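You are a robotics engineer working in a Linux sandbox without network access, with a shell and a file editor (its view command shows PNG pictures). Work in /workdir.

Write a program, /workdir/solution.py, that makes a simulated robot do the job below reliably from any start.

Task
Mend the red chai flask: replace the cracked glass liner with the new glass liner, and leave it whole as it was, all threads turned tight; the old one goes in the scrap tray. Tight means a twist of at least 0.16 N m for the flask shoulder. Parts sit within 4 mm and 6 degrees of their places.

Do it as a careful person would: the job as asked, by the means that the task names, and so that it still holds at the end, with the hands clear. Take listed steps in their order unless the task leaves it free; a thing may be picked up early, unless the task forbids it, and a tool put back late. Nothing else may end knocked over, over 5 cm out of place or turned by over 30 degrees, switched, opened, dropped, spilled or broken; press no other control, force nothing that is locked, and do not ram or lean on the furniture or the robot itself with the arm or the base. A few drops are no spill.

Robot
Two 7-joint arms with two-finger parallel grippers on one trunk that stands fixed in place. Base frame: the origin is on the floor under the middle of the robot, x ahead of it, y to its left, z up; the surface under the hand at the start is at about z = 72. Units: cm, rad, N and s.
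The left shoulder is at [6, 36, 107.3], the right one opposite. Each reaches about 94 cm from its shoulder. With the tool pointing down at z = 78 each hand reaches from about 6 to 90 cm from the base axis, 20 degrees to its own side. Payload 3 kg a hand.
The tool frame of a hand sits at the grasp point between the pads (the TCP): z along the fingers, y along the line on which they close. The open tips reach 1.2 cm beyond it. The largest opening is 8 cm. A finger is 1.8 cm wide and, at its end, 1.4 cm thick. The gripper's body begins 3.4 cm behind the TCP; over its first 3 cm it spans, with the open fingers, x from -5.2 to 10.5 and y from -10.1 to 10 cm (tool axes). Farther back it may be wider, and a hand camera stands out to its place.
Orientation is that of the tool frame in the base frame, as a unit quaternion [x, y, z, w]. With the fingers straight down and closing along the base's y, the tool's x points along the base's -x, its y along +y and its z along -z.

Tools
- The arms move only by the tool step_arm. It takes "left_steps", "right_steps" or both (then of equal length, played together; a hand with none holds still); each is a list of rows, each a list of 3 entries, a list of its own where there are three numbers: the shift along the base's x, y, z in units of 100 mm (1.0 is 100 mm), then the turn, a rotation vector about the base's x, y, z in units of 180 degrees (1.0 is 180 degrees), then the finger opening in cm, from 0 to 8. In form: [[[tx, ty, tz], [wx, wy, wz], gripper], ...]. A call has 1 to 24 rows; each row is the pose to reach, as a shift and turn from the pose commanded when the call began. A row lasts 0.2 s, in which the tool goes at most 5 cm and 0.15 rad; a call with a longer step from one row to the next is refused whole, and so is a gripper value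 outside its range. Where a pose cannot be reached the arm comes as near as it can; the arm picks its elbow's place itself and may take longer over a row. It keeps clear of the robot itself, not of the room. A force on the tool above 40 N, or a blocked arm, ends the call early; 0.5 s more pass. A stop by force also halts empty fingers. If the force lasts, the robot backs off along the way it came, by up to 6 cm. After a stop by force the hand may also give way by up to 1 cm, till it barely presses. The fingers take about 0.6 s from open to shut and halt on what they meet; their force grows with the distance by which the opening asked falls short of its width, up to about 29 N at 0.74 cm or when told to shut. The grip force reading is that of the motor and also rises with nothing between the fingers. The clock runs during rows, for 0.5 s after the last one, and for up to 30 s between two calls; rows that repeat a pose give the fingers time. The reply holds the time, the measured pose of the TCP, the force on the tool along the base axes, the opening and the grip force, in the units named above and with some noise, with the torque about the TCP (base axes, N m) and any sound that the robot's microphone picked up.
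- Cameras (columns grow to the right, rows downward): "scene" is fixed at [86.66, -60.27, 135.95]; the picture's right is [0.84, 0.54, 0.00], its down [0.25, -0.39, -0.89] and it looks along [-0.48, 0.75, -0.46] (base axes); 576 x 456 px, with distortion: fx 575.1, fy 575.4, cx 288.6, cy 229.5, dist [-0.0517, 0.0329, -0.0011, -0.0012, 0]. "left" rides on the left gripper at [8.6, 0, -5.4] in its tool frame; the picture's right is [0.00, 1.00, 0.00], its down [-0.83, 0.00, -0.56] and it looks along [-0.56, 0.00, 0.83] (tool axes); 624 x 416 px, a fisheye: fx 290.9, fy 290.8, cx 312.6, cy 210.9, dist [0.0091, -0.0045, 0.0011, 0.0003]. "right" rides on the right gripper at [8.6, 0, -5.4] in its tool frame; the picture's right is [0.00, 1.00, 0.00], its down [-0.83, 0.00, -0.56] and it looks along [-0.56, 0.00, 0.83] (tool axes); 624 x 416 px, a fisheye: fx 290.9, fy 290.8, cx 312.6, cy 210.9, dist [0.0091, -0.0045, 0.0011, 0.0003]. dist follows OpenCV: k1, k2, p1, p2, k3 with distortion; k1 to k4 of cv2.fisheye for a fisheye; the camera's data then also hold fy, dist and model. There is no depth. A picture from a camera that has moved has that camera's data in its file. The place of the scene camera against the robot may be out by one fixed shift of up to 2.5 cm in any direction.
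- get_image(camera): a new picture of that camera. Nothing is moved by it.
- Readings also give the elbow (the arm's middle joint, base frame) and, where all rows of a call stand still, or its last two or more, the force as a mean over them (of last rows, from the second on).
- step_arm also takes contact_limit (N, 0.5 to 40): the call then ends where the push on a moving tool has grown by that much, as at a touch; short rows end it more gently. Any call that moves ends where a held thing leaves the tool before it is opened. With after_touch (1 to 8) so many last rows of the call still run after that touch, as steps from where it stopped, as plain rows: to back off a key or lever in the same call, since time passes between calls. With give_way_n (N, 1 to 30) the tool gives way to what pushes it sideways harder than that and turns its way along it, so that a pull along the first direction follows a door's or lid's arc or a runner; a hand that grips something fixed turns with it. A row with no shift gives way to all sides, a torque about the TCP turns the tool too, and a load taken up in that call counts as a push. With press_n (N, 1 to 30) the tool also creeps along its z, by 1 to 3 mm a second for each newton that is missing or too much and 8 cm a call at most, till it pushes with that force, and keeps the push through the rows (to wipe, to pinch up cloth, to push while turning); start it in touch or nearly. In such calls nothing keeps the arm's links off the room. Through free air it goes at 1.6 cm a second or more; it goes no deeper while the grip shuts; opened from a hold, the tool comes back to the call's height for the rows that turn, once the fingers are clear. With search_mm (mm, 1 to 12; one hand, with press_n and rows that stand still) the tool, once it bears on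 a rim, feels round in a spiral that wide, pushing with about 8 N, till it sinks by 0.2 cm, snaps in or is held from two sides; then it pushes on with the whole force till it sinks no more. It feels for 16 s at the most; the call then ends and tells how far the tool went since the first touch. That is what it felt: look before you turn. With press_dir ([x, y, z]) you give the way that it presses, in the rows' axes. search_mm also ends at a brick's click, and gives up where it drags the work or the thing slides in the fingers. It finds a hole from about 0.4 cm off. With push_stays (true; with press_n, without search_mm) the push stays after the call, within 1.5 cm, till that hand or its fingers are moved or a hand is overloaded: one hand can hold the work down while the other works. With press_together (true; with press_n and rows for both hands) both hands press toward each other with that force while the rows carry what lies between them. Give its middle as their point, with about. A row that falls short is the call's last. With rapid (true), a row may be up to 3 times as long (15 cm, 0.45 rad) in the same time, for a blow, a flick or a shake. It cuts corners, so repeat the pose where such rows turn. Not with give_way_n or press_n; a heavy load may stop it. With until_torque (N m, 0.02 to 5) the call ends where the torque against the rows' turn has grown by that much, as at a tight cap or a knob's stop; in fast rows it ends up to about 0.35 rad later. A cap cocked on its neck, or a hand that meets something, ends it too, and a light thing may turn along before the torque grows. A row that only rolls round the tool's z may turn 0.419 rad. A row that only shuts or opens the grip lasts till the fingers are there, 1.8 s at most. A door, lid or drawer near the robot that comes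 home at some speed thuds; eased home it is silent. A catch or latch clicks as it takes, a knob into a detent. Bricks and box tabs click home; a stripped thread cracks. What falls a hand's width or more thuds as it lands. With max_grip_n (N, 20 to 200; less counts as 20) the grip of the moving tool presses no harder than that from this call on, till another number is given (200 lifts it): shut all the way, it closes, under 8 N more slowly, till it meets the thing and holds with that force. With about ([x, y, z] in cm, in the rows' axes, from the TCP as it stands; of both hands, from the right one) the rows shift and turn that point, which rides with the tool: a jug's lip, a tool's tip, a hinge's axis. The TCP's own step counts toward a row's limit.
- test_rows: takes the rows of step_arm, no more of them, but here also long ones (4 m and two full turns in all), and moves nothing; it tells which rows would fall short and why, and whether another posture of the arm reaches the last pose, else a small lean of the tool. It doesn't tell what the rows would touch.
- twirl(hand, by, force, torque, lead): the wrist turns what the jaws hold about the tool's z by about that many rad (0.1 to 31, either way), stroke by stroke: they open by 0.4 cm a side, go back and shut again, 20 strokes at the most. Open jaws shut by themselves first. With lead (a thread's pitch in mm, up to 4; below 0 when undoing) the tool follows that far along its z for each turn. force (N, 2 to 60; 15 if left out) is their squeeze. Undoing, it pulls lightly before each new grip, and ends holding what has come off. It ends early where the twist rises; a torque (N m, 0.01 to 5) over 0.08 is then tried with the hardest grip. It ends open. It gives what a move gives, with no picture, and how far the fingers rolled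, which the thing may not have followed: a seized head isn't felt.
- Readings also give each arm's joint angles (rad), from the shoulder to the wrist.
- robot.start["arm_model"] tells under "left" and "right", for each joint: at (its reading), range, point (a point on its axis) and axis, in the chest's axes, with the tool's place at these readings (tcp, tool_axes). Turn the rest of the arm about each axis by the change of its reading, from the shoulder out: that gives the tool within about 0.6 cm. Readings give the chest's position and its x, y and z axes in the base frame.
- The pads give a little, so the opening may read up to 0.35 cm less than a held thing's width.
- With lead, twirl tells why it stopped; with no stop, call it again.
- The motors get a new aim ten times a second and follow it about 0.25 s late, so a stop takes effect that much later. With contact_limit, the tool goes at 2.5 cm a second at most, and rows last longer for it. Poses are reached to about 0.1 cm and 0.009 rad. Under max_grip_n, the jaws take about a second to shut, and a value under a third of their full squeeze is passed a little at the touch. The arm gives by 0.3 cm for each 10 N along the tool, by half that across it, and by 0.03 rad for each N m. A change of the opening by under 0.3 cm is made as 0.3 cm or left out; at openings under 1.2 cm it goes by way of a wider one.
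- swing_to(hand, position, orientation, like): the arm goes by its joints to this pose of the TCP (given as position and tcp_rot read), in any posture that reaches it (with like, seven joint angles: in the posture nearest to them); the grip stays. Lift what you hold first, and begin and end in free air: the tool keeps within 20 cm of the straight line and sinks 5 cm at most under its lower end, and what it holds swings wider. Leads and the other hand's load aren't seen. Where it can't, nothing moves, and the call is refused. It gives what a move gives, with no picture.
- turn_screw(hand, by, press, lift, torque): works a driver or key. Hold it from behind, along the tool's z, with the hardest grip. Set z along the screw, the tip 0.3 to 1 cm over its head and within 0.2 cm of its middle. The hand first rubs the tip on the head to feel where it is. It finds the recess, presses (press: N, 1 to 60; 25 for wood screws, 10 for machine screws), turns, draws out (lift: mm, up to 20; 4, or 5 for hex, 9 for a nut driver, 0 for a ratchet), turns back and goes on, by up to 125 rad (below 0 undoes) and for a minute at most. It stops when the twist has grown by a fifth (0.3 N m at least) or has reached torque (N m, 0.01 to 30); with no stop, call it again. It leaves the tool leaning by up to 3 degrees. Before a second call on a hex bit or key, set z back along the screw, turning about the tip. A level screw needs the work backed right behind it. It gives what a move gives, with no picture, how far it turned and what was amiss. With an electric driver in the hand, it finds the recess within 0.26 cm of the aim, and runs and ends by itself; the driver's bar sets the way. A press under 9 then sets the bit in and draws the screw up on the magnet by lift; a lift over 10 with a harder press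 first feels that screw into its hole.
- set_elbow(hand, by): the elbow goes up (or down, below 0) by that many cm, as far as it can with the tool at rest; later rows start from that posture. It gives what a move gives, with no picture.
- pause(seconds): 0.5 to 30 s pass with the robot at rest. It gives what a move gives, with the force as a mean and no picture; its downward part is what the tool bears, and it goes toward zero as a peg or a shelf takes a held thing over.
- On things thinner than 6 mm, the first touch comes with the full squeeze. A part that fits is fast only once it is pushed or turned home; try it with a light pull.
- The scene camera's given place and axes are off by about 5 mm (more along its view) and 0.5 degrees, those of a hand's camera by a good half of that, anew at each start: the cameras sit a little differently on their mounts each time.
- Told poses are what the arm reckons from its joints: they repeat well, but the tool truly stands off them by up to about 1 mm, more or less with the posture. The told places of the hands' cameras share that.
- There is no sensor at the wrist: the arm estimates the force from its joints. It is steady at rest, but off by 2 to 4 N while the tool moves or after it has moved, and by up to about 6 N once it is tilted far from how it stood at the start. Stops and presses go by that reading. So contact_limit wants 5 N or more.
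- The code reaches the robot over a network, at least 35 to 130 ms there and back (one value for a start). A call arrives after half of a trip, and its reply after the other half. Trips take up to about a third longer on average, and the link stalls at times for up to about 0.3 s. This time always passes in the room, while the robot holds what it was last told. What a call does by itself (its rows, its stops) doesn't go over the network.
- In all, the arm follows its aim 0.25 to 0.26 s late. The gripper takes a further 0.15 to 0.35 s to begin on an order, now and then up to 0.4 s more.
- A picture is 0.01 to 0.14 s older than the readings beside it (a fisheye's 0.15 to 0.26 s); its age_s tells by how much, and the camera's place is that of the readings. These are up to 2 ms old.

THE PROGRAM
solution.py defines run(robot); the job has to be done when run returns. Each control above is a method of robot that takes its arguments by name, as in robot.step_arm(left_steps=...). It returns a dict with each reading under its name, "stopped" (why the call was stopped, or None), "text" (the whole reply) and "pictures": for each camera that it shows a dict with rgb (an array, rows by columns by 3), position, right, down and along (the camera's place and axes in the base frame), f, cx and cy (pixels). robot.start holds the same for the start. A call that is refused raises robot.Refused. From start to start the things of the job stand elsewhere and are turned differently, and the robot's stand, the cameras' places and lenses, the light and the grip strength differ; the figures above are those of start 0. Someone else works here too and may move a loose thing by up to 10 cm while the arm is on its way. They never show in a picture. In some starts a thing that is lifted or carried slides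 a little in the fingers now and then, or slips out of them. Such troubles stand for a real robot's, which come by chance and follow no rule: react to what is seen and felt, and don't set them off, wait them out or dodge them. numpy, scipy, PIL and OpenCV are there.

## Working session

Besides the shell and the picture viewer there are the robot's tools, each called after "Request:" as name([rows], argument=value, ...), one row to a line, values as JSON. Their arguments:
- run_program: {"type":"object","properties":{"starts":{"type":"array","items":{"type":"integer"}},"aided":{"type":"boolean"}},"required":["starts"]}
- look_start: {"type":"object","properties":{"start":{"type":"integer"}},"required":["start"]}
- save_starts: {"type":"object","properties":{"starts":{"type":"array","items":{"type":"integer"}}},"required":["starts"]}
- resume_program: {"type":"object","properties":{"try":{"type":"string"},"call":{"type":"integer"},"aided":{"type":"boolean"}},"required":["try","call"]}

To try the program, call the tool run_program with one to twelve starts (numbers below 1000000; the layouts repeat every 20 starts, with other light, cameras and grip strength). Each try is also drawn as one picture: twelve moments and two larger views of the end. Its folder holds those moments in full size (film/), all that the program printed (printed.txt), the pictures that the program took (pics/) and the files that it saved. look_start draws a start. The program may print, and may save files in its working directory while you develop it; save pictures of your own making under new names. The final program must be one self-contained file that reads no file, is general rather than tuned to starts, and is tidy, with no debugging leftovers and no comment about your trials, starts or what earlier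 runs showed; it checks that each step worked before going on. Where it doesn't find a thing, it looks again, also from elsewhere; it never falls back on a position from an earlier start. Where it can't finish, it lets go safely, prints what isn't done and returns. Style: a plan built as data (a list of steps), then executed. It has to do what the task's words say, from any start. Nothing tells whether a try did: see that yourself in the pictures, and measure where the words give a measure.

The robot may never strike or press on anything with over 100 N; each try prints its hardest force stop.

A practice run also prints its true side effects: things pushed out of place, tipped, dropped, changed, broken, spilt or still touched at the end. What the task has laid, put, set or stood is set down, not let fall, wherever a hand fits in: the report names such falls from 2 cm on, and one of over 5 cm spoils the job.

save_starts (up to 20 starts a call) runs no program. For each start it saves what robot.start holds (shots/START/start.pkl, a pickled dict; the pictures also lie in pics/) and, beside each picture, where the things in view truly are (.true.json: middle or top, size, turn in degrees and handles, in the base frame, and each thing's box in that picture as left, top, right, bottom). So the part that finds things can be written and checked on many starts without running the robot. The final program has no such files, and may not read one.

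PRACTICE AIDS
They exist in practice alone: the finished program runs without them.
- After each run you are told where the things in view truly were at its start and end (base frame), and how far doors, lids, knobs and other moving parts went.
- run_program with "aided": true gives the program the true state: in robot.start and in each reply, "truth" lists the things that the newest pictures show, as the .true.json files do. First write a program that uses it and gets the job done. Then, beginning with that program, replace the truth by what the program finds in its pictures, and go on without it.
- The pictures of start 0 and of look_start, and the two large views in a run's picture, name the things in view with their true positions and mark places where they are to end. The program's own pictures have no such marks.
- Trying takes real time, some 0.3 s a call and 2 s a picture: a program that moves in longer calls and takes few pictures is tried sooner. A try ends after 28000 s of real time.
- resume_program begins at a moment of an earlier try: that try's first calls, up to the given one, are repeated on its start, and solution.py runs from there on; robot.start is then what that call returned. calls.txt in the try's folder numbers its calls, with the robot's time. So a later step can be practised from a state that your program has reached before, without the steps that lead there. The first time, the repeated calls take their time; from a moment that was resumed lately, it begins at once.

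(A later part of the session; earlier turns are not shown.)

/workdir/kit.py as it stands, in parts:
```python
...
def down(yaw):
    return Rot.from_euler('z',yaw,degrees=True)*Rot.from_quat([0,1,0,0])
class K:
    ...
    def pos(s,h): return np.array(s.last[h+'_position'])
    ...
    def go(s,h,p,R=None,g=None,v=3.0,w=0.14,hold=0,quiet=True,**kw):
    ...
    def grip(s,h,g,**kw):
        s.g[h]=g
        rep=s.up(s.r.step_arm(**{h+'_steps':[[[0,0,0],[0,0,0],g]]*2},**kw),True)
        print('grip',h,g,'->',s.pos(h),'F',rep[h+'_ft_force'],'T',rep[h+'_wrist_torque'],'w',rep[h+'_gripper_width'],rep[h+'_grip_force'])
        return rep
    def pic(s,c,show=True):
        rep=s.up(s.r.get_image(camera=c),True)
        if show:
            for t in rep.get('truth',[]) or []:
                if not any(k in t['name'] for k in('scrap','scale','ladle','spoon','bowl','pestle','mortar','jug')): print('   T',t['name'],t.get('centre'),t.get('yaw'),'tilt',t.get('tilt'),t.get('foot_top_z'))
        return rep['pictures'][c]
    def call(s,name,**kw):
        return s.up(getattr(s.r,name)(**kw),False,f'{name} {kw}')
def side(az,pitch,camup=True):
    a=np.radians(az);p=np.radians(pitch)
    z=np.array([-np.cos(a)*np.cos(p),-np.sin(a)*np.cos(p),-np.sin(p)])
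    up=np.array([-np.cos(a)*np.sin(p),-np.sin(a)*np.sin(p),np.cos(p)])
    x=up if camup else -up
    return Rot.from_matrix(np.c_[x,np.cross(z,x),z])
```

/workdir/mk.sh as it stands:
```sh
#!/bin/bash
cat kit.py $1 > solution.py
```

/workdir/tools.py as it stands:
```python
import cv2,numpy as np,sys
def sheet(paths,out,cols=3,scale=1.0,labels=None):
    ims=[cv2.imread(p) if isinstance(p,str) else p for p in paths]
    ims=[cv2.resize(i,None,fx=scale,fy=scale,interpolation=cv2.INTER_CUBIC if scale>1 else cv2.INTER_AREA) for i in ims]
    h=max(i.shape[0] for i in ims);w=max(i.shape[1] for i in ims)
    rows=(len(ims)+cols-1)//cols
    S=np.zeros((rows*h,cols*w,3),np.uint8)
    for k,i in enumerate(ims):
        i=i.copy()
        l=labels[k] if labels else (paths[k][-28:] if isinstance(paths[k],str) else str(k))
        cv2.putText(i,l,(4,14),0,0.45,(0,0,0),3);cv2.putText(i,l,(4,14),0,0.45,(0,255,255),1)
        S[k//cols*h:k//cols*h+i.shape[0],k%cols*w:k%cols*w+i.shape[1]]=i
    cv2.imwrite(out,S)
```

View /workdir/tmp/a.png

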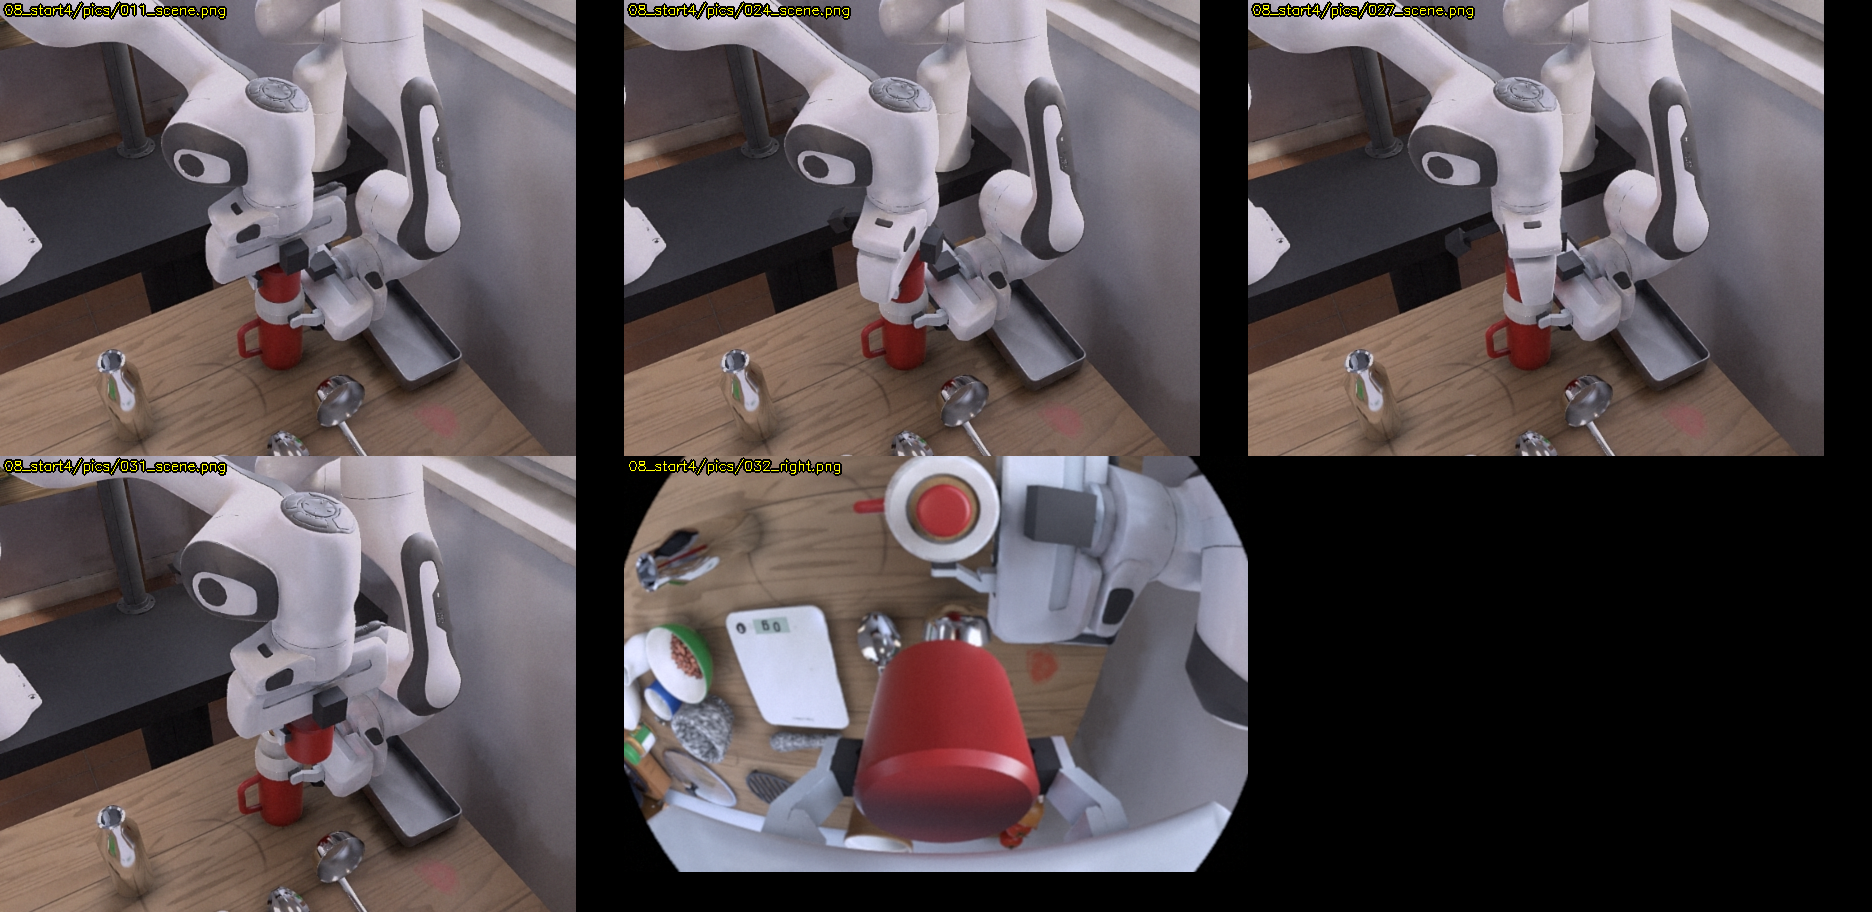

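```bash
cd /workdir; cat > e7.py <<'E'
def run(robot):
    k=K(robot)
    c=np.array(k.truth['red flask cup']['centre'])[:2]
    P=lambda xy,z:[xy[0],xy[1],z]
    R=side(-90,10)
    k.go('right',[c[0],c[1]-22,100],side(-90,70))
    k.go('right',[c[0],c[1]-22,92],R)
    k.go('right',[c[0],c[1]-14,81],R,g=4)
    k.go('right',[c[0],c[1]-6.8,79.3],R,v=1)
    k.grip('right',0)
    k.go('left',P(c,100),down(0))
    k.go('left',P(c,92.3),down(0),v=1.5)
    k.grip('left',0)
    k.pic('right')
    for z in np.arange(92.5,95.6,0.3):
        k.go('left',P(c,z),down(0),hold=2)
    k.pic('right')
    k.go('left',P(c,101),down(0),v=1)
    k.pic('left')
    cp=[67,31]
    k.go('left',P(cp,101),down(0))
    k.go('left',P(cp,76.5),down(0))
    k.go('left',P(cp,74.5),down(0),v=0.5,contact_limit=5)
    k.grip('left',8)
    k.go('left',P(cp,85),down(0)); k.pic('left')
    k.go('left',P(cp,101),down(0))
    k.go('left',P(c,101),down(0)); k.pic('left')
    k.go('left',P(c,96),down(0)); k.pic('left',False)
    k.go('left',P(c,90.9),down(0),v=1,contact_limit=8); k.pic('left',False)
    k.grip('left',0)
    k.pic('left')
    k.call('twirl',hand='left',by=-25,force=25,lead=-3)
    k.pic('right')
    k.g['left']=0
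    p=k.pos('left')
    k.go('left',p+[0,0,2],v=0.5)
    k.go('left',p+[0,0,7],v=1)
    k.go('left',p+[0,0,8],down(0))
    k.pic('left')
    sp=[76,30]
    k.go('left',P(sp,100),down(0))
    k.go('left',P(sp,79.5),down(0))
    k.go('left',P(sp,77),down(0),v=0.5,contact_limit=5)
    k.grip('left',8)
    k.go('left',P(sp,87),down(0)); k.pic('left')
    k.go('left',P(sp,101),down(0))
    k.go('left',P(c,98),down(0),g=6); k.pic('left')
    k.go('left',P(c,98),down(-90)); k.pic('left',False)
    k.go('left',P(c,90),down(-90),v=1.5)
    k.grip('left',4.1)
    k.go('left',P(c,94),down(-90),v=1)
    k.go('left',P(cp,94),down(0))
    k.go('left',P(cp,80),down(0))
    k.go('left',P(cp,78),down(0),v=0.5,contact_limit=5)
    k.grip('left',6)
    k.go('left',P(cp,87),down(0)); k.pic('left')
    k.go('left',P(cp,101),down(0))
    k.go('left',P(c,98),down(-90),g=5); k.pic('left')
    k.go('left',P(c,89.2),down(-90),v=1.5); k.pic('left',False)
    k.grip('left',0,max_grip_n=20)
    k.go('left',P(c,91),down(-90),v=0.3)
    k.pic('left')
    k.go('left',P(c,104),down(-90),v=1.5)
    k.pic('right')
    tp=[49.4,27.7]
    k.go('left',P(tp,104),down(-90),v=2)
    k.pic('scene')
    k.go('left',P(tp,90),down(-90),v=2)
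    k.go('left',P(tp,88),down(-90),v=0.5,contact_limit=5)
    k.grip('left',5)
    k.go('left',P(tp,98),down(-90));k.pic('left')
    k.go('left',P(c,98),down(-90));k.pic('left')
E
./mk.sh e7.py
```

```text
(no output)
```

Request:
run_program(starts=[15], aided=true)

```text
start 15: the program ran to its end; ended at 172 s after 83 calls; force stops 0; side effects: cf casing is still touched; picture: runs/009_start15/film.png
truly, at the start (base frame, cm): new glass liner middle [42.3, 9.3, 80.6], turned 93.0 degrees; flask shoulder middle [54.5, 13.0, 88.3], turned -90.0 degrees; red flask cup middle [54.5, 13.0, 91.8], turned -90.0 degrees; scrap top [49.4, 27.7, 72.4], turned -76.0 degrees; flask casing middle [54.5, 11.0, 79.0], turned -90.0 degrees; kitchen scale tare button middle [68.9, -16.0, 73.9], slid to -0.0 (shut 0.0, open 0.2); serving spoon middle [81.0, 5.0, 73.1], turned 180.0 degrees; ladle middle [81.0, 15.0, 76.4], turned 180.0 degrees; kitchen scale middle [77.5, -10.5, 72.9], turned -90.0 degrees
truly, at the end (base frame, cm): new glass liner middle [42.3, 9.3, 80.6], turned 93.0 degrees; seal ring middle [67.0, 31.0, 78.6], turned 0.0 degrees; flask stopper middle [76.0, 30.0, 79.6], turned -91.0 degrees; flask shoulder middle [76.0, 30.0, 75.7], turned -91.0 degrees; red flask cup middle [67.0, 31.1, 74.9], turned -90.0 degrees; cracked glass liner middle [54.5, 13.1, 81.2], turned -88.0 degrees; scrap top [49.4, 27.7, 72.4], turned -76.0 degrees; flask casing middle [54.4, 11.0, 79.0], turned -90.0 degrees; ladle middle [81.0, 15.0, 76.4], turned 180.0 degrees; serving spoon middle [81.0, 5.0, 73.1], turned 180.0 degrees; scrap tray middle [49.4, 27.7, 73.7], turned -76.0 degrees; kitchen scale tare button middle [68.9, -16.0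, 73.9], slid to -0.0 (shut 0.0, open 0.2); kitchen scale middle [77.5, -10.5, 72.9], turned -90.0 degrees; groundnut bowl middle [72.5, -30.0, 75.4], turned 180.0 degrees; pestle middle [92.5, -12.0, 73.9], turned -85.0 degrees
truly, parts that move: kitchen scale tare button slides from 0 (shut) to 2 (open) mm: -0 at the start, -0 to -0 on the way, -0 at the end
-91.0 tilt 0 [78.0, 81.3]
   T flask shoulder [76.0, 30.0, 75.7] -91.0 tilt 0 [72.0, 79.4]
   T red flask cup [67.0, 31.1, 74.9] -90.0 tilt 0 [72.0, 77.9]
   T cracked glass liner [54.5, 13.1, 81.2] -88.0 tilt 0 [72.6, 89.8]
   T flask casing [54.4, 11.0, 79.0] -90.0 tilt 0 [72.0, 86.0]
go left [ 49.4  27.7 104. ] -> [ 49.35  27.72 104.  ] F [-2.9, -1.0, -0.3] T [0.04, -0.3, 0.13] w 0.0 11.7 q [0.148, -0.283, 0.038, 2.464, 0.016, 0.958, -1.396]
   T new glass liner [42.3, 9.3, 80.6] 93.0 tilt 0 [72.0, 89.2]
   T seal ring [67.0, 31.0, 78.6] 0.0 tilt 0 [77.9, 79.2]
   T flask stopper [76.0, 30.0, 79.6] -91.0 tilt 0 [78.0, 81.3]
   T flask shoulder [76.0, 30.0, 75.7] -91.0 tilt 0 [72.0, 79.4]
   T red flask cup [67.0, 31.1, 74.9] -90.0 tilt 0 [72.0, 77.9]
   T cracked glass liner [54.5, 13.1, 81.2] -88.0 tilt 0 [72.6, 89.8]
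   T flask casing [54.4, 11.0, 79.0] -90.0 tilt 0 [72.0, 86.0]
go left [49.4 27.7 90. ] -> [49.41 27.65 89.97] F [-1.2, 0.9, -0.4] T [-0.14, -0.11, 0.15] w 0.0 12.1 q [0.15, -0.002, 0.042, 2.585, -0.009, 0.565, -1.365]
go left [49.4 27.7 88. ] -> [49.37 27.71 88.05] F [-0.1, 0.9, 0.1] T [-0.17, 0.03, 0.04] w 0.0 11.7 q [0.148, 0.045, 0.04, 2.595, -0.002, 0.499, -1.384]
grip left 5 -> [49.36 27.71 88.05] F [-0.1, 0.9, 0.0] T [-0.17, 0.04, 0.04] w 5.02 0.1
go left [49.4 27.7 98. ] -> [49.43 27.71 98.03] F [-1.2, -1.2, -1.1] T [0.04, -0.04, 0.05] w 5.02 0.2 q [0.148, -0.185, 0.04, 2.536, 0.012, 0.791, -1.395]
   T new glass liner [42.3, 9.3, 80.6] 93.0 tilt 0 [72.0, 89.2]
   T seal ring [67.0, 31.0, 78.6] 0.0 tilt 0 [77.9, 79.2]
   T flask stopper [76.0, 30.0, 79.6] -91.0 tilt 0 [78.0, 81.3]
   T flask shoulder [76.0, 30.0, 75.7] -91.0 tilt 0 [72.0, 79.4]
   T red flask cup [67.0, 31.1, 74.9] -90.0 tilt 0 [72.0, 77.9]
   T cracked glass liner [54.5, 13.1, 81.2] -88.0 tilt 0 [72.6, 89.8]
   T flask casing [54.4, 11.0, 79.0] -90.0 tilt 0 [72.0, 86.0]
go left [54.5 13.  98. ] -> [54.52 12.96 97.97] F [-1.9, 1.8, -0.6] T [-0.32, -0.19, 0.03] w 5.02 0.0 q [0.269, 0.082, 0.178, 2.218, -0.031, 0.841, -1.103]
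   T new glass liner [42.3, 9.3, 80.6] 93.0 tilt 0 [72.0, 89.2]
   T seal ring [67.0, 31.0, 78.6] 0.0 tilt 0 [77.9, 79.2]
   T flask stopper [76.0, 30.0, 79.6] -91.0 tilt 0 [78.0, 81.3]
   T flask shoulder [76.0, 30.0, 75.7] -91.0 tilt 0 [72.0, 79.4]
   T red flask cup [67.0, 31.1, 74.9] -90.0 tilt 0 [72.0, 77.9]
   T cracked glass liner [54.5, 13.1, 81.2] -88.0 tilt 0 [72.6, 89.8]
   T flask casing [54.4, 11.0, 79.0] -90.0 tilt 0 [72.0, 86.0]
```

```bash
cd /workdir; grep -v "^   T" runs/009_start15/printed.txt | sed 's/ q \[.*//' | cut -c1-700 | grep -v "^left_\|^right_\|chest" | sed -n 8,75p; python3 -c "
from tools import *
import glob
f=sorted(glob.glob('runs/009_start15/pics/*.png'))[3:]
print(len(f))
sheet(f[:12],'tmp/a.png',3,1);sheet(f[12:],'tmp/b.png',3,1)"
```

```text
grip left 0 -> [54.47 13.01 92.31] F [-1.6, -0.5, -0.4] T [-0.01, -0.14, 0.11] w 6.18 29.1
go left [54.5 13.  92.5] -> [54.5  12.99 92.33] F [-1.3, -0.8, -5.4] T [0.02, -0.15, 0.12] w 6.18 28.9
go left [54.5 13.  92.8] -> [54.49 12.99 92.62] F [-0.3, -0.9, -10.6] T [0.25, -0.1, 0.06] w 6.18 28.9
go left [54.5 13.  93.1] -> [54.56 12.95 93.51] F [-0.7, 2.4, 0.5] T [-0.34, -0.04, 0.02] w 6.18 28.8
go left [54.5 13.  93.4] -> [54.5  13.03 93.34] F [0.8, 2.8, 0.2] T [-0.28, 0.14, 0.07] w 6.18 28.7
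go left [54.5 13.  93.7] -> [54.5  13.04 93.65] F [-0.2, 1.6, -1.2] T [-0.21, 0.03, 0.04] w 6.18 29.2
go left [54.5 13.  94. ] -> [54.45 12.98 94.12] F [1.4, -0.1, -1.1] T [-0.06, 0.1, 0.11] w 6.18 29.4
go left [54.5 13.  94.3] -> [54.5  13.04 94.23] F [1.5, 2.1, -1.7] T [-0.2, 0.14, -0.02] w 6.18 28.2
go left [54.5 13.  94.6] -> [54.51 12.98 94.63] F [-1.4, -0.9, -2.1] T [0.04, -0.07, 0.03] w 6.18 29.3
go left [54.5 13.  94.9] -> [54.53 12.97 94.86] F [-2.2, -2.1, -1.4] T [0.13, -0.14, 0.02] w 6.18 28.7
go left [54.5 13.  95.2] -> [54.51 12.98 95.19] F [-0.8, -0.2, -1.9] T [0.04, 0.0, -0.01] w 6.18 28.8
go left [54.5 13.  95.5] -> [54.52 13.   95.54] F [-1.7, -0.3, -1.0] T [0.0, -0.1, 0.05] w 6.18 28.2
go left [ 54.5  13.  101. ] -> [ 54.41  13.05 100.97] F [-1.8, 1.4, -0.6] T [-0.2, -0.18, -0.07] w 6.21 28.5
go left [ 67  31 101] -> [ 67.02  31.01 100.97] F [-0.9, 1.1, -0.9] T [-0.16, 0.01, 0.07] w 6.21 29.0
go left [67.  31.  76.5] -> [67.04 30.95 76.5 ] F [-2.1, 0.0, 0.7] T [-0.1, -0.1, 0.05] w 6.21 28.6
STOPPED stopped in row 5 (left hand): the force on the tool changed by as much as was asked; the commanded pose now lies on the row's line, as far along as the tool got time_s: 38.4
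left joints allow a turn about the tool's z of: [4.363, -2.618]
stopped in row 5 (left hand): the force on the tool changed by as much as was asked; the commanded pose now lies on the row's line, as far along as the tool got
go left [67.  31.  74.5] -> [67.03 31.01 75.47] F [0.9, 0.2, 0.9] T [-0.06, 0.14, 0.0] w 6.21 29.3
grip left 8 -> [67.03 31.   75.47] F [0.5, 0.9, 0.2] T [-0.16, 0.11, 0.02] w 8.0 0.0
go left [67 31 85] -> [66.95 31.03 85.  ] F [-0.7, 1.4, 0.1] T [-0.15, -0.05, 0.08] w 8.0 0.0
go left [ 67  31 101] -> [ 67.03  31.01 100.94] F [-0.9, 1.4, 1.3] T [-0.15, -0.13, -0.04] w 8.0 0.0
go left [ 54.5  13.  101. ] -> [ 54.46  12.95 101.08] F [-0.9, 1.3, 0.6] T [-0.26, -0.05, -0.06] w 8.0 0.1
go left [54.5 13.  96. ] -> [54.49 12.97 95.99] F [-1.6, 0.8, 2.1] T [-0.14, -0.13, 0.07] w 8.0 0.1
go left [54.5 13.  90.9] -> [54.54 13.06 90.88] F [-2.5, 0.2, 0.6] T [-0.11, -0.24, 0.13] w 8.0 0.1
grip left 0 -> [54.54 13.02 90.91] F [-2.5, -0.9, 1.0] T [-0.07, -0.23, 0.12] w 5.47 29.3
-- twirl {'hand': 'left', 'by': -25, 'force': 25, 'lead': -3} | time_s: 113.6 | left_position: [54.44, 13.01, 91.76] | left_tcp_rot: [-0.574, 0.819, -0.002, -0.003] | left_ft_force: [-1.2, 1.2, -0.2] | left_mean force: [-1.29, 1.14, -0.13] | left_wrist_torque: [-0.21, 0.02, 0.06] | left_gripper_width: 6.98 | left_grip_force: 0.1 | right_position: [54.46, 6.18, 79.3] | right_tcp_rot: [0.541, 0.543, 0.454, -0.454] | right_ft_force: [4.8, -2.9, 2.9] | right_mean force: [4.9, -2.91, 3.03] | right_wrist_torque: [-0.26, 0.02, 0.62] | right_gripper_width: 1.15 | right_grip_force: 28.6 | fingers rolled: -13.788 | strokes: 5
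go left [54.44 13.01 93.76] -> [54.48 12.97 93.73] F [-2.5, 2.3, -2.9] T [-0.26, -0.23, 0.01] w 5.44 29.2
go left [54.44 13.01 98.76] -> [54.44 13.07 98.76] F [-0.1, -0.2, -2.9] T [-0.02, 0.03, 0.01] w 5.44 28.6
go left [54.44 13.01 99.76] -> [54.46 13.03 99.83] F [-3.4, 0.2, -3.4] T [-0.05, -0.18, -0.06] w 5.44 29.0
go left [ 76  30 100] -> [76.03 29.95 99.9 ] F [-1.4, 1.2, -1.2] T [-0.21, -0.14, 0.05] w 5.44 29.1
go left [76.  30.  79.5] -> [75.92 30.   79.52] F [-2.7, 2.8, -0.1] T [-0.31, -0.3, 0.04] w 5.44 29.2
STOPPED stopped in row 3 (left hand): the force on the tool changed by as much as was asked; the commanded pose now lies on the row's line, as far along as the tool got time_s: 125.7
left joints allow a turn about the tool's z of: [4.189, -2.443]
stopped in row 3 (left hand): the force on the tool changed by as much as was asked; the commanded pose now lies on the row's line, as far along as the tool got
go left [76 30 77] -> [75.98 30.03 79.01] F [-1.2, 0.6, 1.6] T [-0.05, -0.07, 0.06] w 5.44 29.3
grip left 8 -> [75.97 30.02 79.01] F [-1.3, 0.4, 1.4] T [-0.06, -0.08, 0.08] w 8.0 0.1
go left [76 30 87] -> [75.97 30.05 87.  ] F [0.9, 0.5, -0.3] T [-0.06, 0.01, 0.09] w 8.0 0.1
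go left [ 76  30 101] -> [ 76.    29.97 101.01] F [-0.7, 0.9, 0.2] T [-0.13, 0.01, 0.09] w 8.0 0.1
go left [54.5 13.  98. ] -> [54.49 12.98 98.01] F [-1.0, 0.5, 0.2] T [-0.05, -0.11, 0.04] w 6.02 0.0
go left [54.5 13.  98. ] -> [54.58 12.96 98.03] F [-0.6, 1.1, -1.5] T [-0.15, -0.05, 0.04] w 6.02 0.0
go left [54.5 13.  90. ] -> [54.47 13.04 89.98] F [-1.0, 0.5, -0.1] T [-0.07, -0.03, 0.09] w 6.02 0.1
grip left 4.1 -> [54.46 13.07 89.91] F [-0.9, 0.6, -0.5] T [-0.09, -0.08, 0.08] w 4.26 4.9
go left [54.5 13.  94. ] -> [54.45 12.96 94.14] F [-0.5, 0.2, 0.5] T [-0.13, -0.02, 0.07] w 4.29 5.0
go left [67 31 94] -> [66.97 31.   93.92] F [-2.3, 0.3, 0.0] T [-0.02, -0.22, 0.04] w 4.29 5.3
go left [67 31 80] -> [67.15 31.03 79.99] F [0.4, 2.3, 0.0] T [-0.31, 0.02, 0.07] w 4.29 4.9
STOPPED stopped in row 4 (left hand): the force on the tool changed by as much as was asked; the commanded pose now lies on the row's line, as far along as the tool got time_s: 146.5
left joints allow a turn about the tool's z of: [4.363, -2.618]
stopped in row 4 (left hand): the force on the tool changed by as much as was asked; the commanded pose now lies on the row's line, as far along as the tool got
go left [67 31 78] -> [67.05 30.93 79.13] F [-0.6, 1.5, -1.2] T [-0.17, -0.02, 0.11] w 4.29 4.7
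grip left 6 -> [67.01 31.04 79.1 ] F [-1.0, 0.8, -1.0] T [-0.18, -0.14, 0.14] w 5.98 0.0
go left [67 31 87] -> [66.99 30.97 86.99] F [-0.2, 2.4, -0.6] T [-0.33, 0.11, 0.01] w 5.98 0.1
go left [ 67  31 101] -> [ 67.02  30.97 100.98] F [-1.3, 0.5, 1.3] T [-0.12, -0.18, 0.16] w 5.98 0.0
go left [54.5 13.  98. ] -> [54.49 13.04 98.08] F [-1.8, 3.0, -1.2] T [-0.29, -0.25, 0.15] w 4.99 0.2
go left [54.5 13.  89.2] -> [54.54 12.96 89.12] F [-1.4, 1.7, 1.9] T [-0.17, -0.21, 0.13] w 4.99 0.0
grip left 0 -> [54.52 12.94 89.15] F [-2.2, 1.9, 0.4] T [-0.29, -0.27, -0.01] w 3.52 19.1
go left [54.5 13.  91. ] -> [54.49 13.04 91.01] F [0.1, 0.8, -2.4] T [-0.15, -0.04, 0.02] w 3.52 19.0
STOPPED stopped in row 4 (left hand): the held thing left the tool; the commanded pose is now the measured one time_s: 161.0
left joints allow a turn about the tool's z of: [2.443, -3.142]
stopped in row 4 (left hand): the held thing left the tool; the commanded pose is now the measured one
go left [ 54.5  13.  104. ] -> [54.48 13.04 95.49] F [-0.7, 1.3, 0.3] T [-0.13, -0.14, 0.03] w 1.86 0.1
go left [ 49.4  27.7 104. ] -> [ 49.35  27.72 104.  ] F [-2.9, -1.0, -0.3] T [0.04, -0.3, 0.13] w 0.0 11.7
go left [49.4 27.7 90. ] -> [49.41 27.65 89.97] F [-1.2, 0.9, -0.4] T [-0.14, -0.11, 0.15] w 0.0 12.1
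go left [49.4 27.7 88. ] -> [49.37 27.71 88.05] F [-0.1, 0.9, 0.1] T [-0.17, 0.03, 0.04] w 0.0 11.7
grip left 5 -> [49.36 27.71 88.05] F [-0.1, 0.9, 0.0] T [-0.17, 0.04, 0.04] w 5.02 0.1
go left [49.4 27.7 98. ] -> [49.43 27.71 98.03] F [-1.2, -1.2, -1.1] T [0.04, -0.04, 0.05] w 5.02 0.2
go left [54.5 13.  98. ] -> [54.52 12.96 97.97] F [-1.9, 1.8, -0.6] T [-0.32, -0.19, 0.03] w 5.02 0.0
21
```

View /workdir/tmp/a.png

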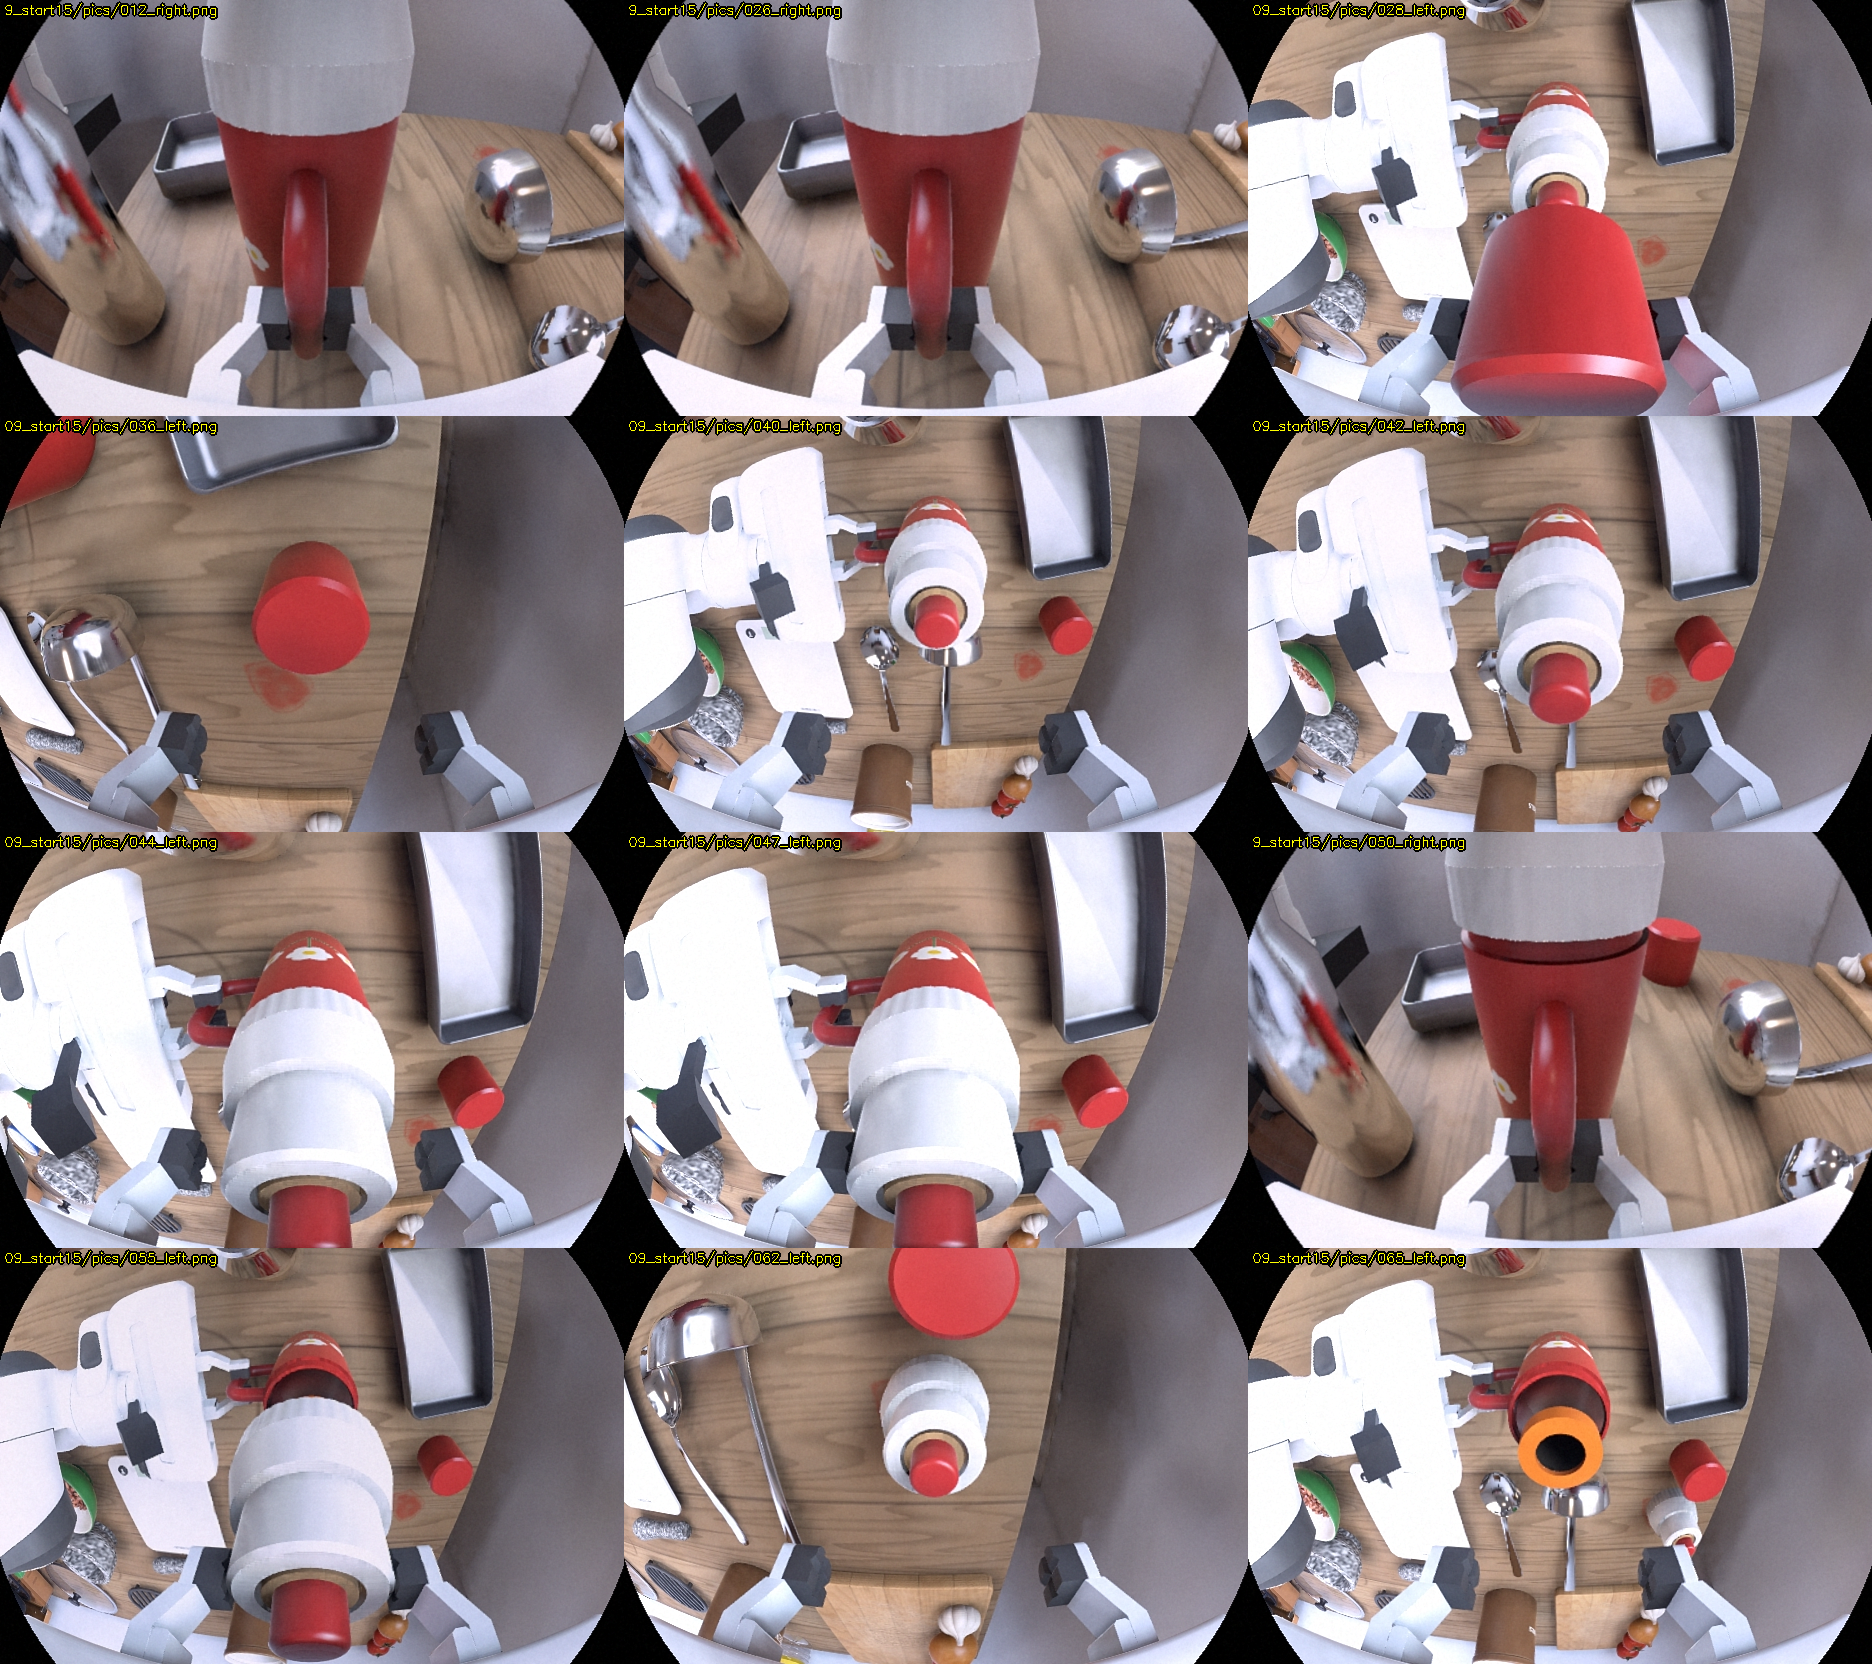

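View /workdir/tmp/b.png

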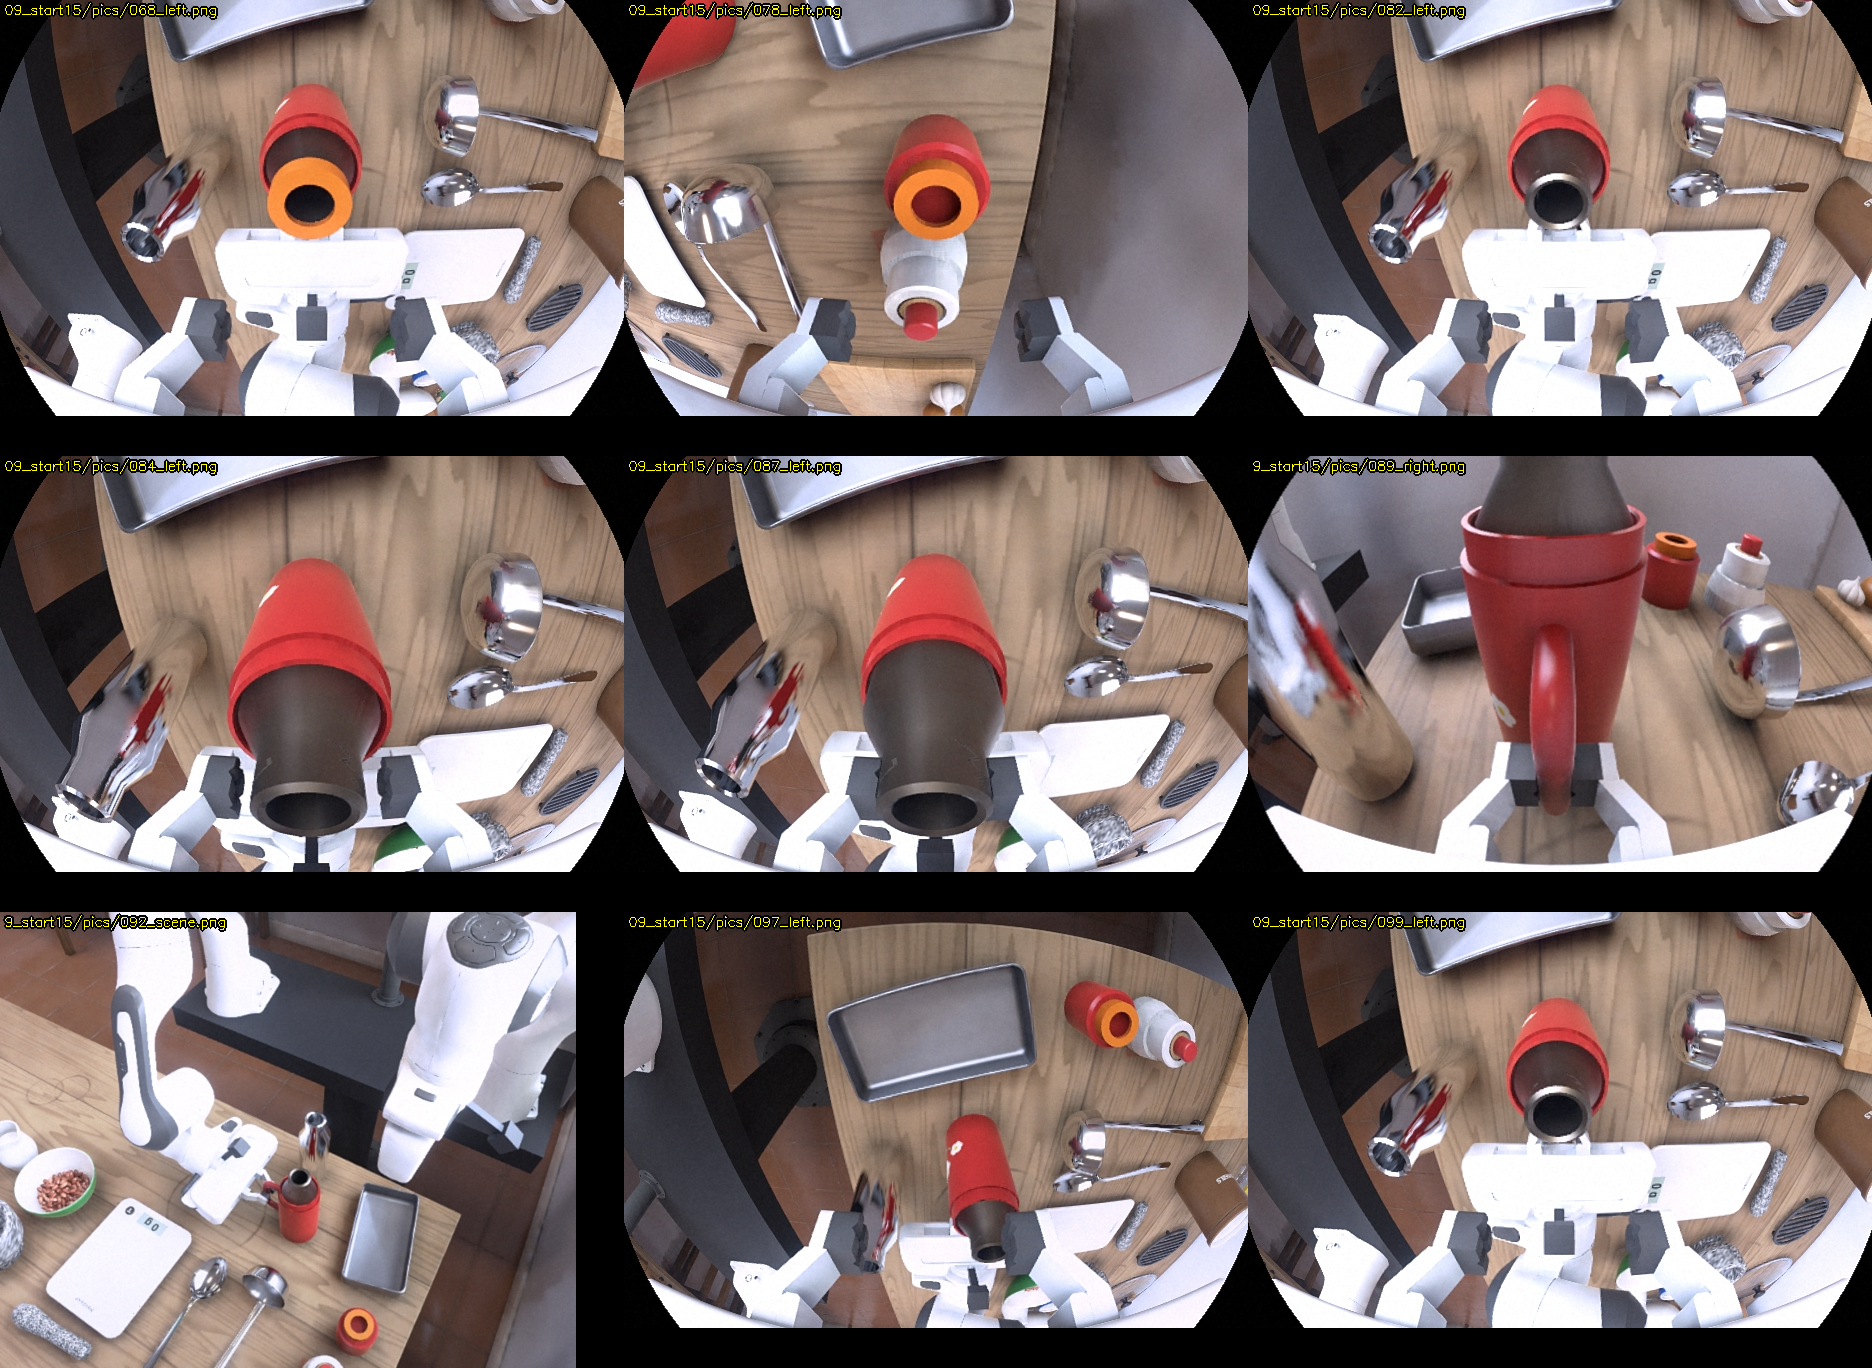

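```bash
cd /workdir; grep -A3 "twirl" runs/009_start15/printed.txt | cut -c600-1200; grep -B1 -A28 "held thing left the tool; the commanded pose is now the measured one time" runs/009_start15/printed.txt | cut -c1-200; grep -n "shoulder" runs/009_start15/printed.txt | head -12; grep -i "sound\|heard" runs/009_start15/printed.txt; cat runs/009_start15/calls.txt | tr '\n' ';' | sed 's/ s step_arm//g'; ls -la --time-style=full-iso runs/009_start15 | head
```

```text
ed: -13.788 | strokes: 5



   T flask casing [54.5, 11.0, 79.0] -90.0 tilt 0 [72.0, 86.0]
STOPPED stopped in row 4 (left hand): the held thing left the tool; the commanded pose is now the measured one time_s: 161.0
left_position: [54.48, 13.04, 95.49]
left_tcp_rot: [0.708, 0.707, -0.001, 0.001]
left_ft_force: [-0.7, 1.3, 0.3]
left_wrist_torque: [-0.13, -0.14, 0.03]
left_gripper_width: 1.86
left_grip_force: 0.1
left_joint angles: [0.267, 0.12, 0.176, 2.243, -0.028, 0.778, -1.11]
left_elbow: [17.1, 31.51, 137.68]
right_position: [54.46, 6.16, 79.29]
right_tcp_rot: [0.543, 0.542, 0.453, -0.454]
right_ft_force: [4.6, -4.7, 2.7]
right_wrist_torque: [-0.36, 0.13, 0.41]
right_gripper_width: 1.15
right_grip_force: 29.0
right_joint angles: [0.344, 0.813, 0.14, 1.936, 1.887, 1.15, 0.349]
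right_elbow: [32.49, -25.3, 123.07]
left joints allow a turn about the tool's z of: [2.443, -3.142]
chest position: [0.01, -0.01, 107.3]
chest axes: [[1.0, 0.0, 0.0], [0.0, 1.0, 0.0], [0.0, 0.0, 1.0]]
stopped in row 4 (left hand): the held thing left the tool; the commanded pose is now the measured one
go left [ 54.5  13.  104. ] -> [54.48 13.04 95.49] F [-0.7, 1.3, 0.3] T [-0.13, -0.14, 0.03] w 1.86 0.1 q [0.267, 0.12, 0.176, 2.243, -0.028, 0.778, -1.11]
   T new glass liner [42.3, 9.3, 80.6] 93.0 tilt 0 [72.0, 89.2]
   T seal ring [67.0, 31.0, 78.6] 0.0 tilt 0 [77.9, 79.2]
   T flask stopper [76.0, 30.0, 79.6] -91.0 tilt 0 [78.0, 81.3]
   T flask shoulder [76.0, 30.0, 75.7] -91.0 tilt 0 [72.0, 79.4]
   T red flask cup [67.0, 31.1, 74.9] -90.0 tilt 0 [72.0, 77.9]
   T cracked glass liner [54.5, 13.1, 81.2] -88.0 tilt 0 [72.6, 89.8]
   T flask casing [54.4, 11.0, 79.0] -90.0 tilt 0 [72.0, 86.0]
10:   T flask shoulder [54.5, 13.0, 88.3] -90.0 tilt 0 [84.6, 92.0]
25:   T flask shoulder [54.6, 13.0, 88.3] -91.0 tilt 0 [84.6, 92.0]
31:   T flask shoulder [54.6, 13.0, 88.3] -91.0 tilt 0 [84.6, 92.0]
61:   T flask shoulder [54.6, 13.0, 88.3] -91.0 tilt 0 [84.6, 92.0]
69:   T flask shoulder [54.6, 13.0, 88.3] -91.0 tilt 0 [84.6, 92.0]
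77:   T flask shoulder [54.6, 13.0, 88.3] -91.0 tilt 0 [84.6, 92.0]
83:   T flask shoulder [54.4, 13.0, 89.1] -21.0 tilt 0 [85.4, 92.8]
91:   T flask shoulder [54.5, 13.0, 96.5] -90.0 tilt 0 [92.8, 100.2]
123:   T flask shoulder [76.0, 30.0, 75.7] -91.0 tilt 0 [72.0, 79.4]
135:   T flask shoulder [76.0, 30.0, 75.7] -91.0 tilt 0 [72.0, 79.4]
172:   T flask shoulder [76.0, 30.0, 75.7] -91.0 tilt 0 [72.0, 79.4]
181:   T flask shoulder [76.0, 30.0, 75.7] -91.0 tilt 0 [72.0, 79.4]
1 3.0;2 5.3;3 6.9;4 9.1;5 10.7;6 13.4;7 15.2;8 17.2;9 17.3 s get_image;10 18.5;11 19.7;12 20.9;13 22.0;14 23.2;15 24.4;16 25.6;17 26.8;18 28.0;19 29.1;20 30.3;21 30.4 s get_image;22 32.2;23 32.3 s get_image;24 34.5;25 36.9;26 38.4;27 39.8;28 41.4;29 41.5 s get_image;30 43.2;31 45.4;32 45.5 s get_image;33 46.5;34 46.6 s get_image;35 49.2;36 49.3 s get_image;37 51.2;38 51.3 s get_image;39 113.6 s twirl;40 113.7 s get_image;41 115.6;42 117.4;43 119.8;44 119.8 s get_image;45 122.4;46 124.5;47 125.7;48 127.1;49 128.4;50 128.5 s get_image;51 130.1;52 132.7;53 132.7 s get_image;54 135.7;55 135.8 s get_image;56 137.6;57 139.0;58 140.6;59 143.6;60 145.1;61 146.5;62 147.9;63 149.1;64 149.2 s get_image;65 150.8;66 154.0;67 154.1 s get_image;68 155.8;69 155.9 s get_image;70 157.7;71 159.7;72 159.8 s get_image;73 161.0;74 161.1 s get_image;75 163.5;76 163.6 s get_image;77 165.8;78 167.2;79 168.8;80 170.1;81 170.2 s get_image;82 172.0;83 172.1 s get_image;total 1552
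drwxr-xr-x  4 agent agent    4096 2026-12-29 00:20:47.916719186 +0000 .
drwxr-xr-x 10 agent agent    4096 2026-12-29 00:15:14.968708892 +0000 ..
-rw-r--r--  1 agent agent    1627 1970-01-01 00:00:00.000000000 +0000 calls.txt
drwxr-xr-x  2 agent agent    4096 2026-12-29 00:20:47.904719186 +0000 film
-rw-r--r--  1 agent agent 1533278 1970-01-01 00:00:00.000000000 +0000 film.png
drwxr-xr-x  2 agent agent    4096 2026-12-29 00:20:25.871563139 +0000 pics
-rw-r--r--  1 agent agent   20416 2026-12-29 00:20:25.876718505 +0000 printed.txt
-rw-r--r--  1 agent agent    5317 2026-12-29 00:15:14.976242701 +0000 solution.py
```

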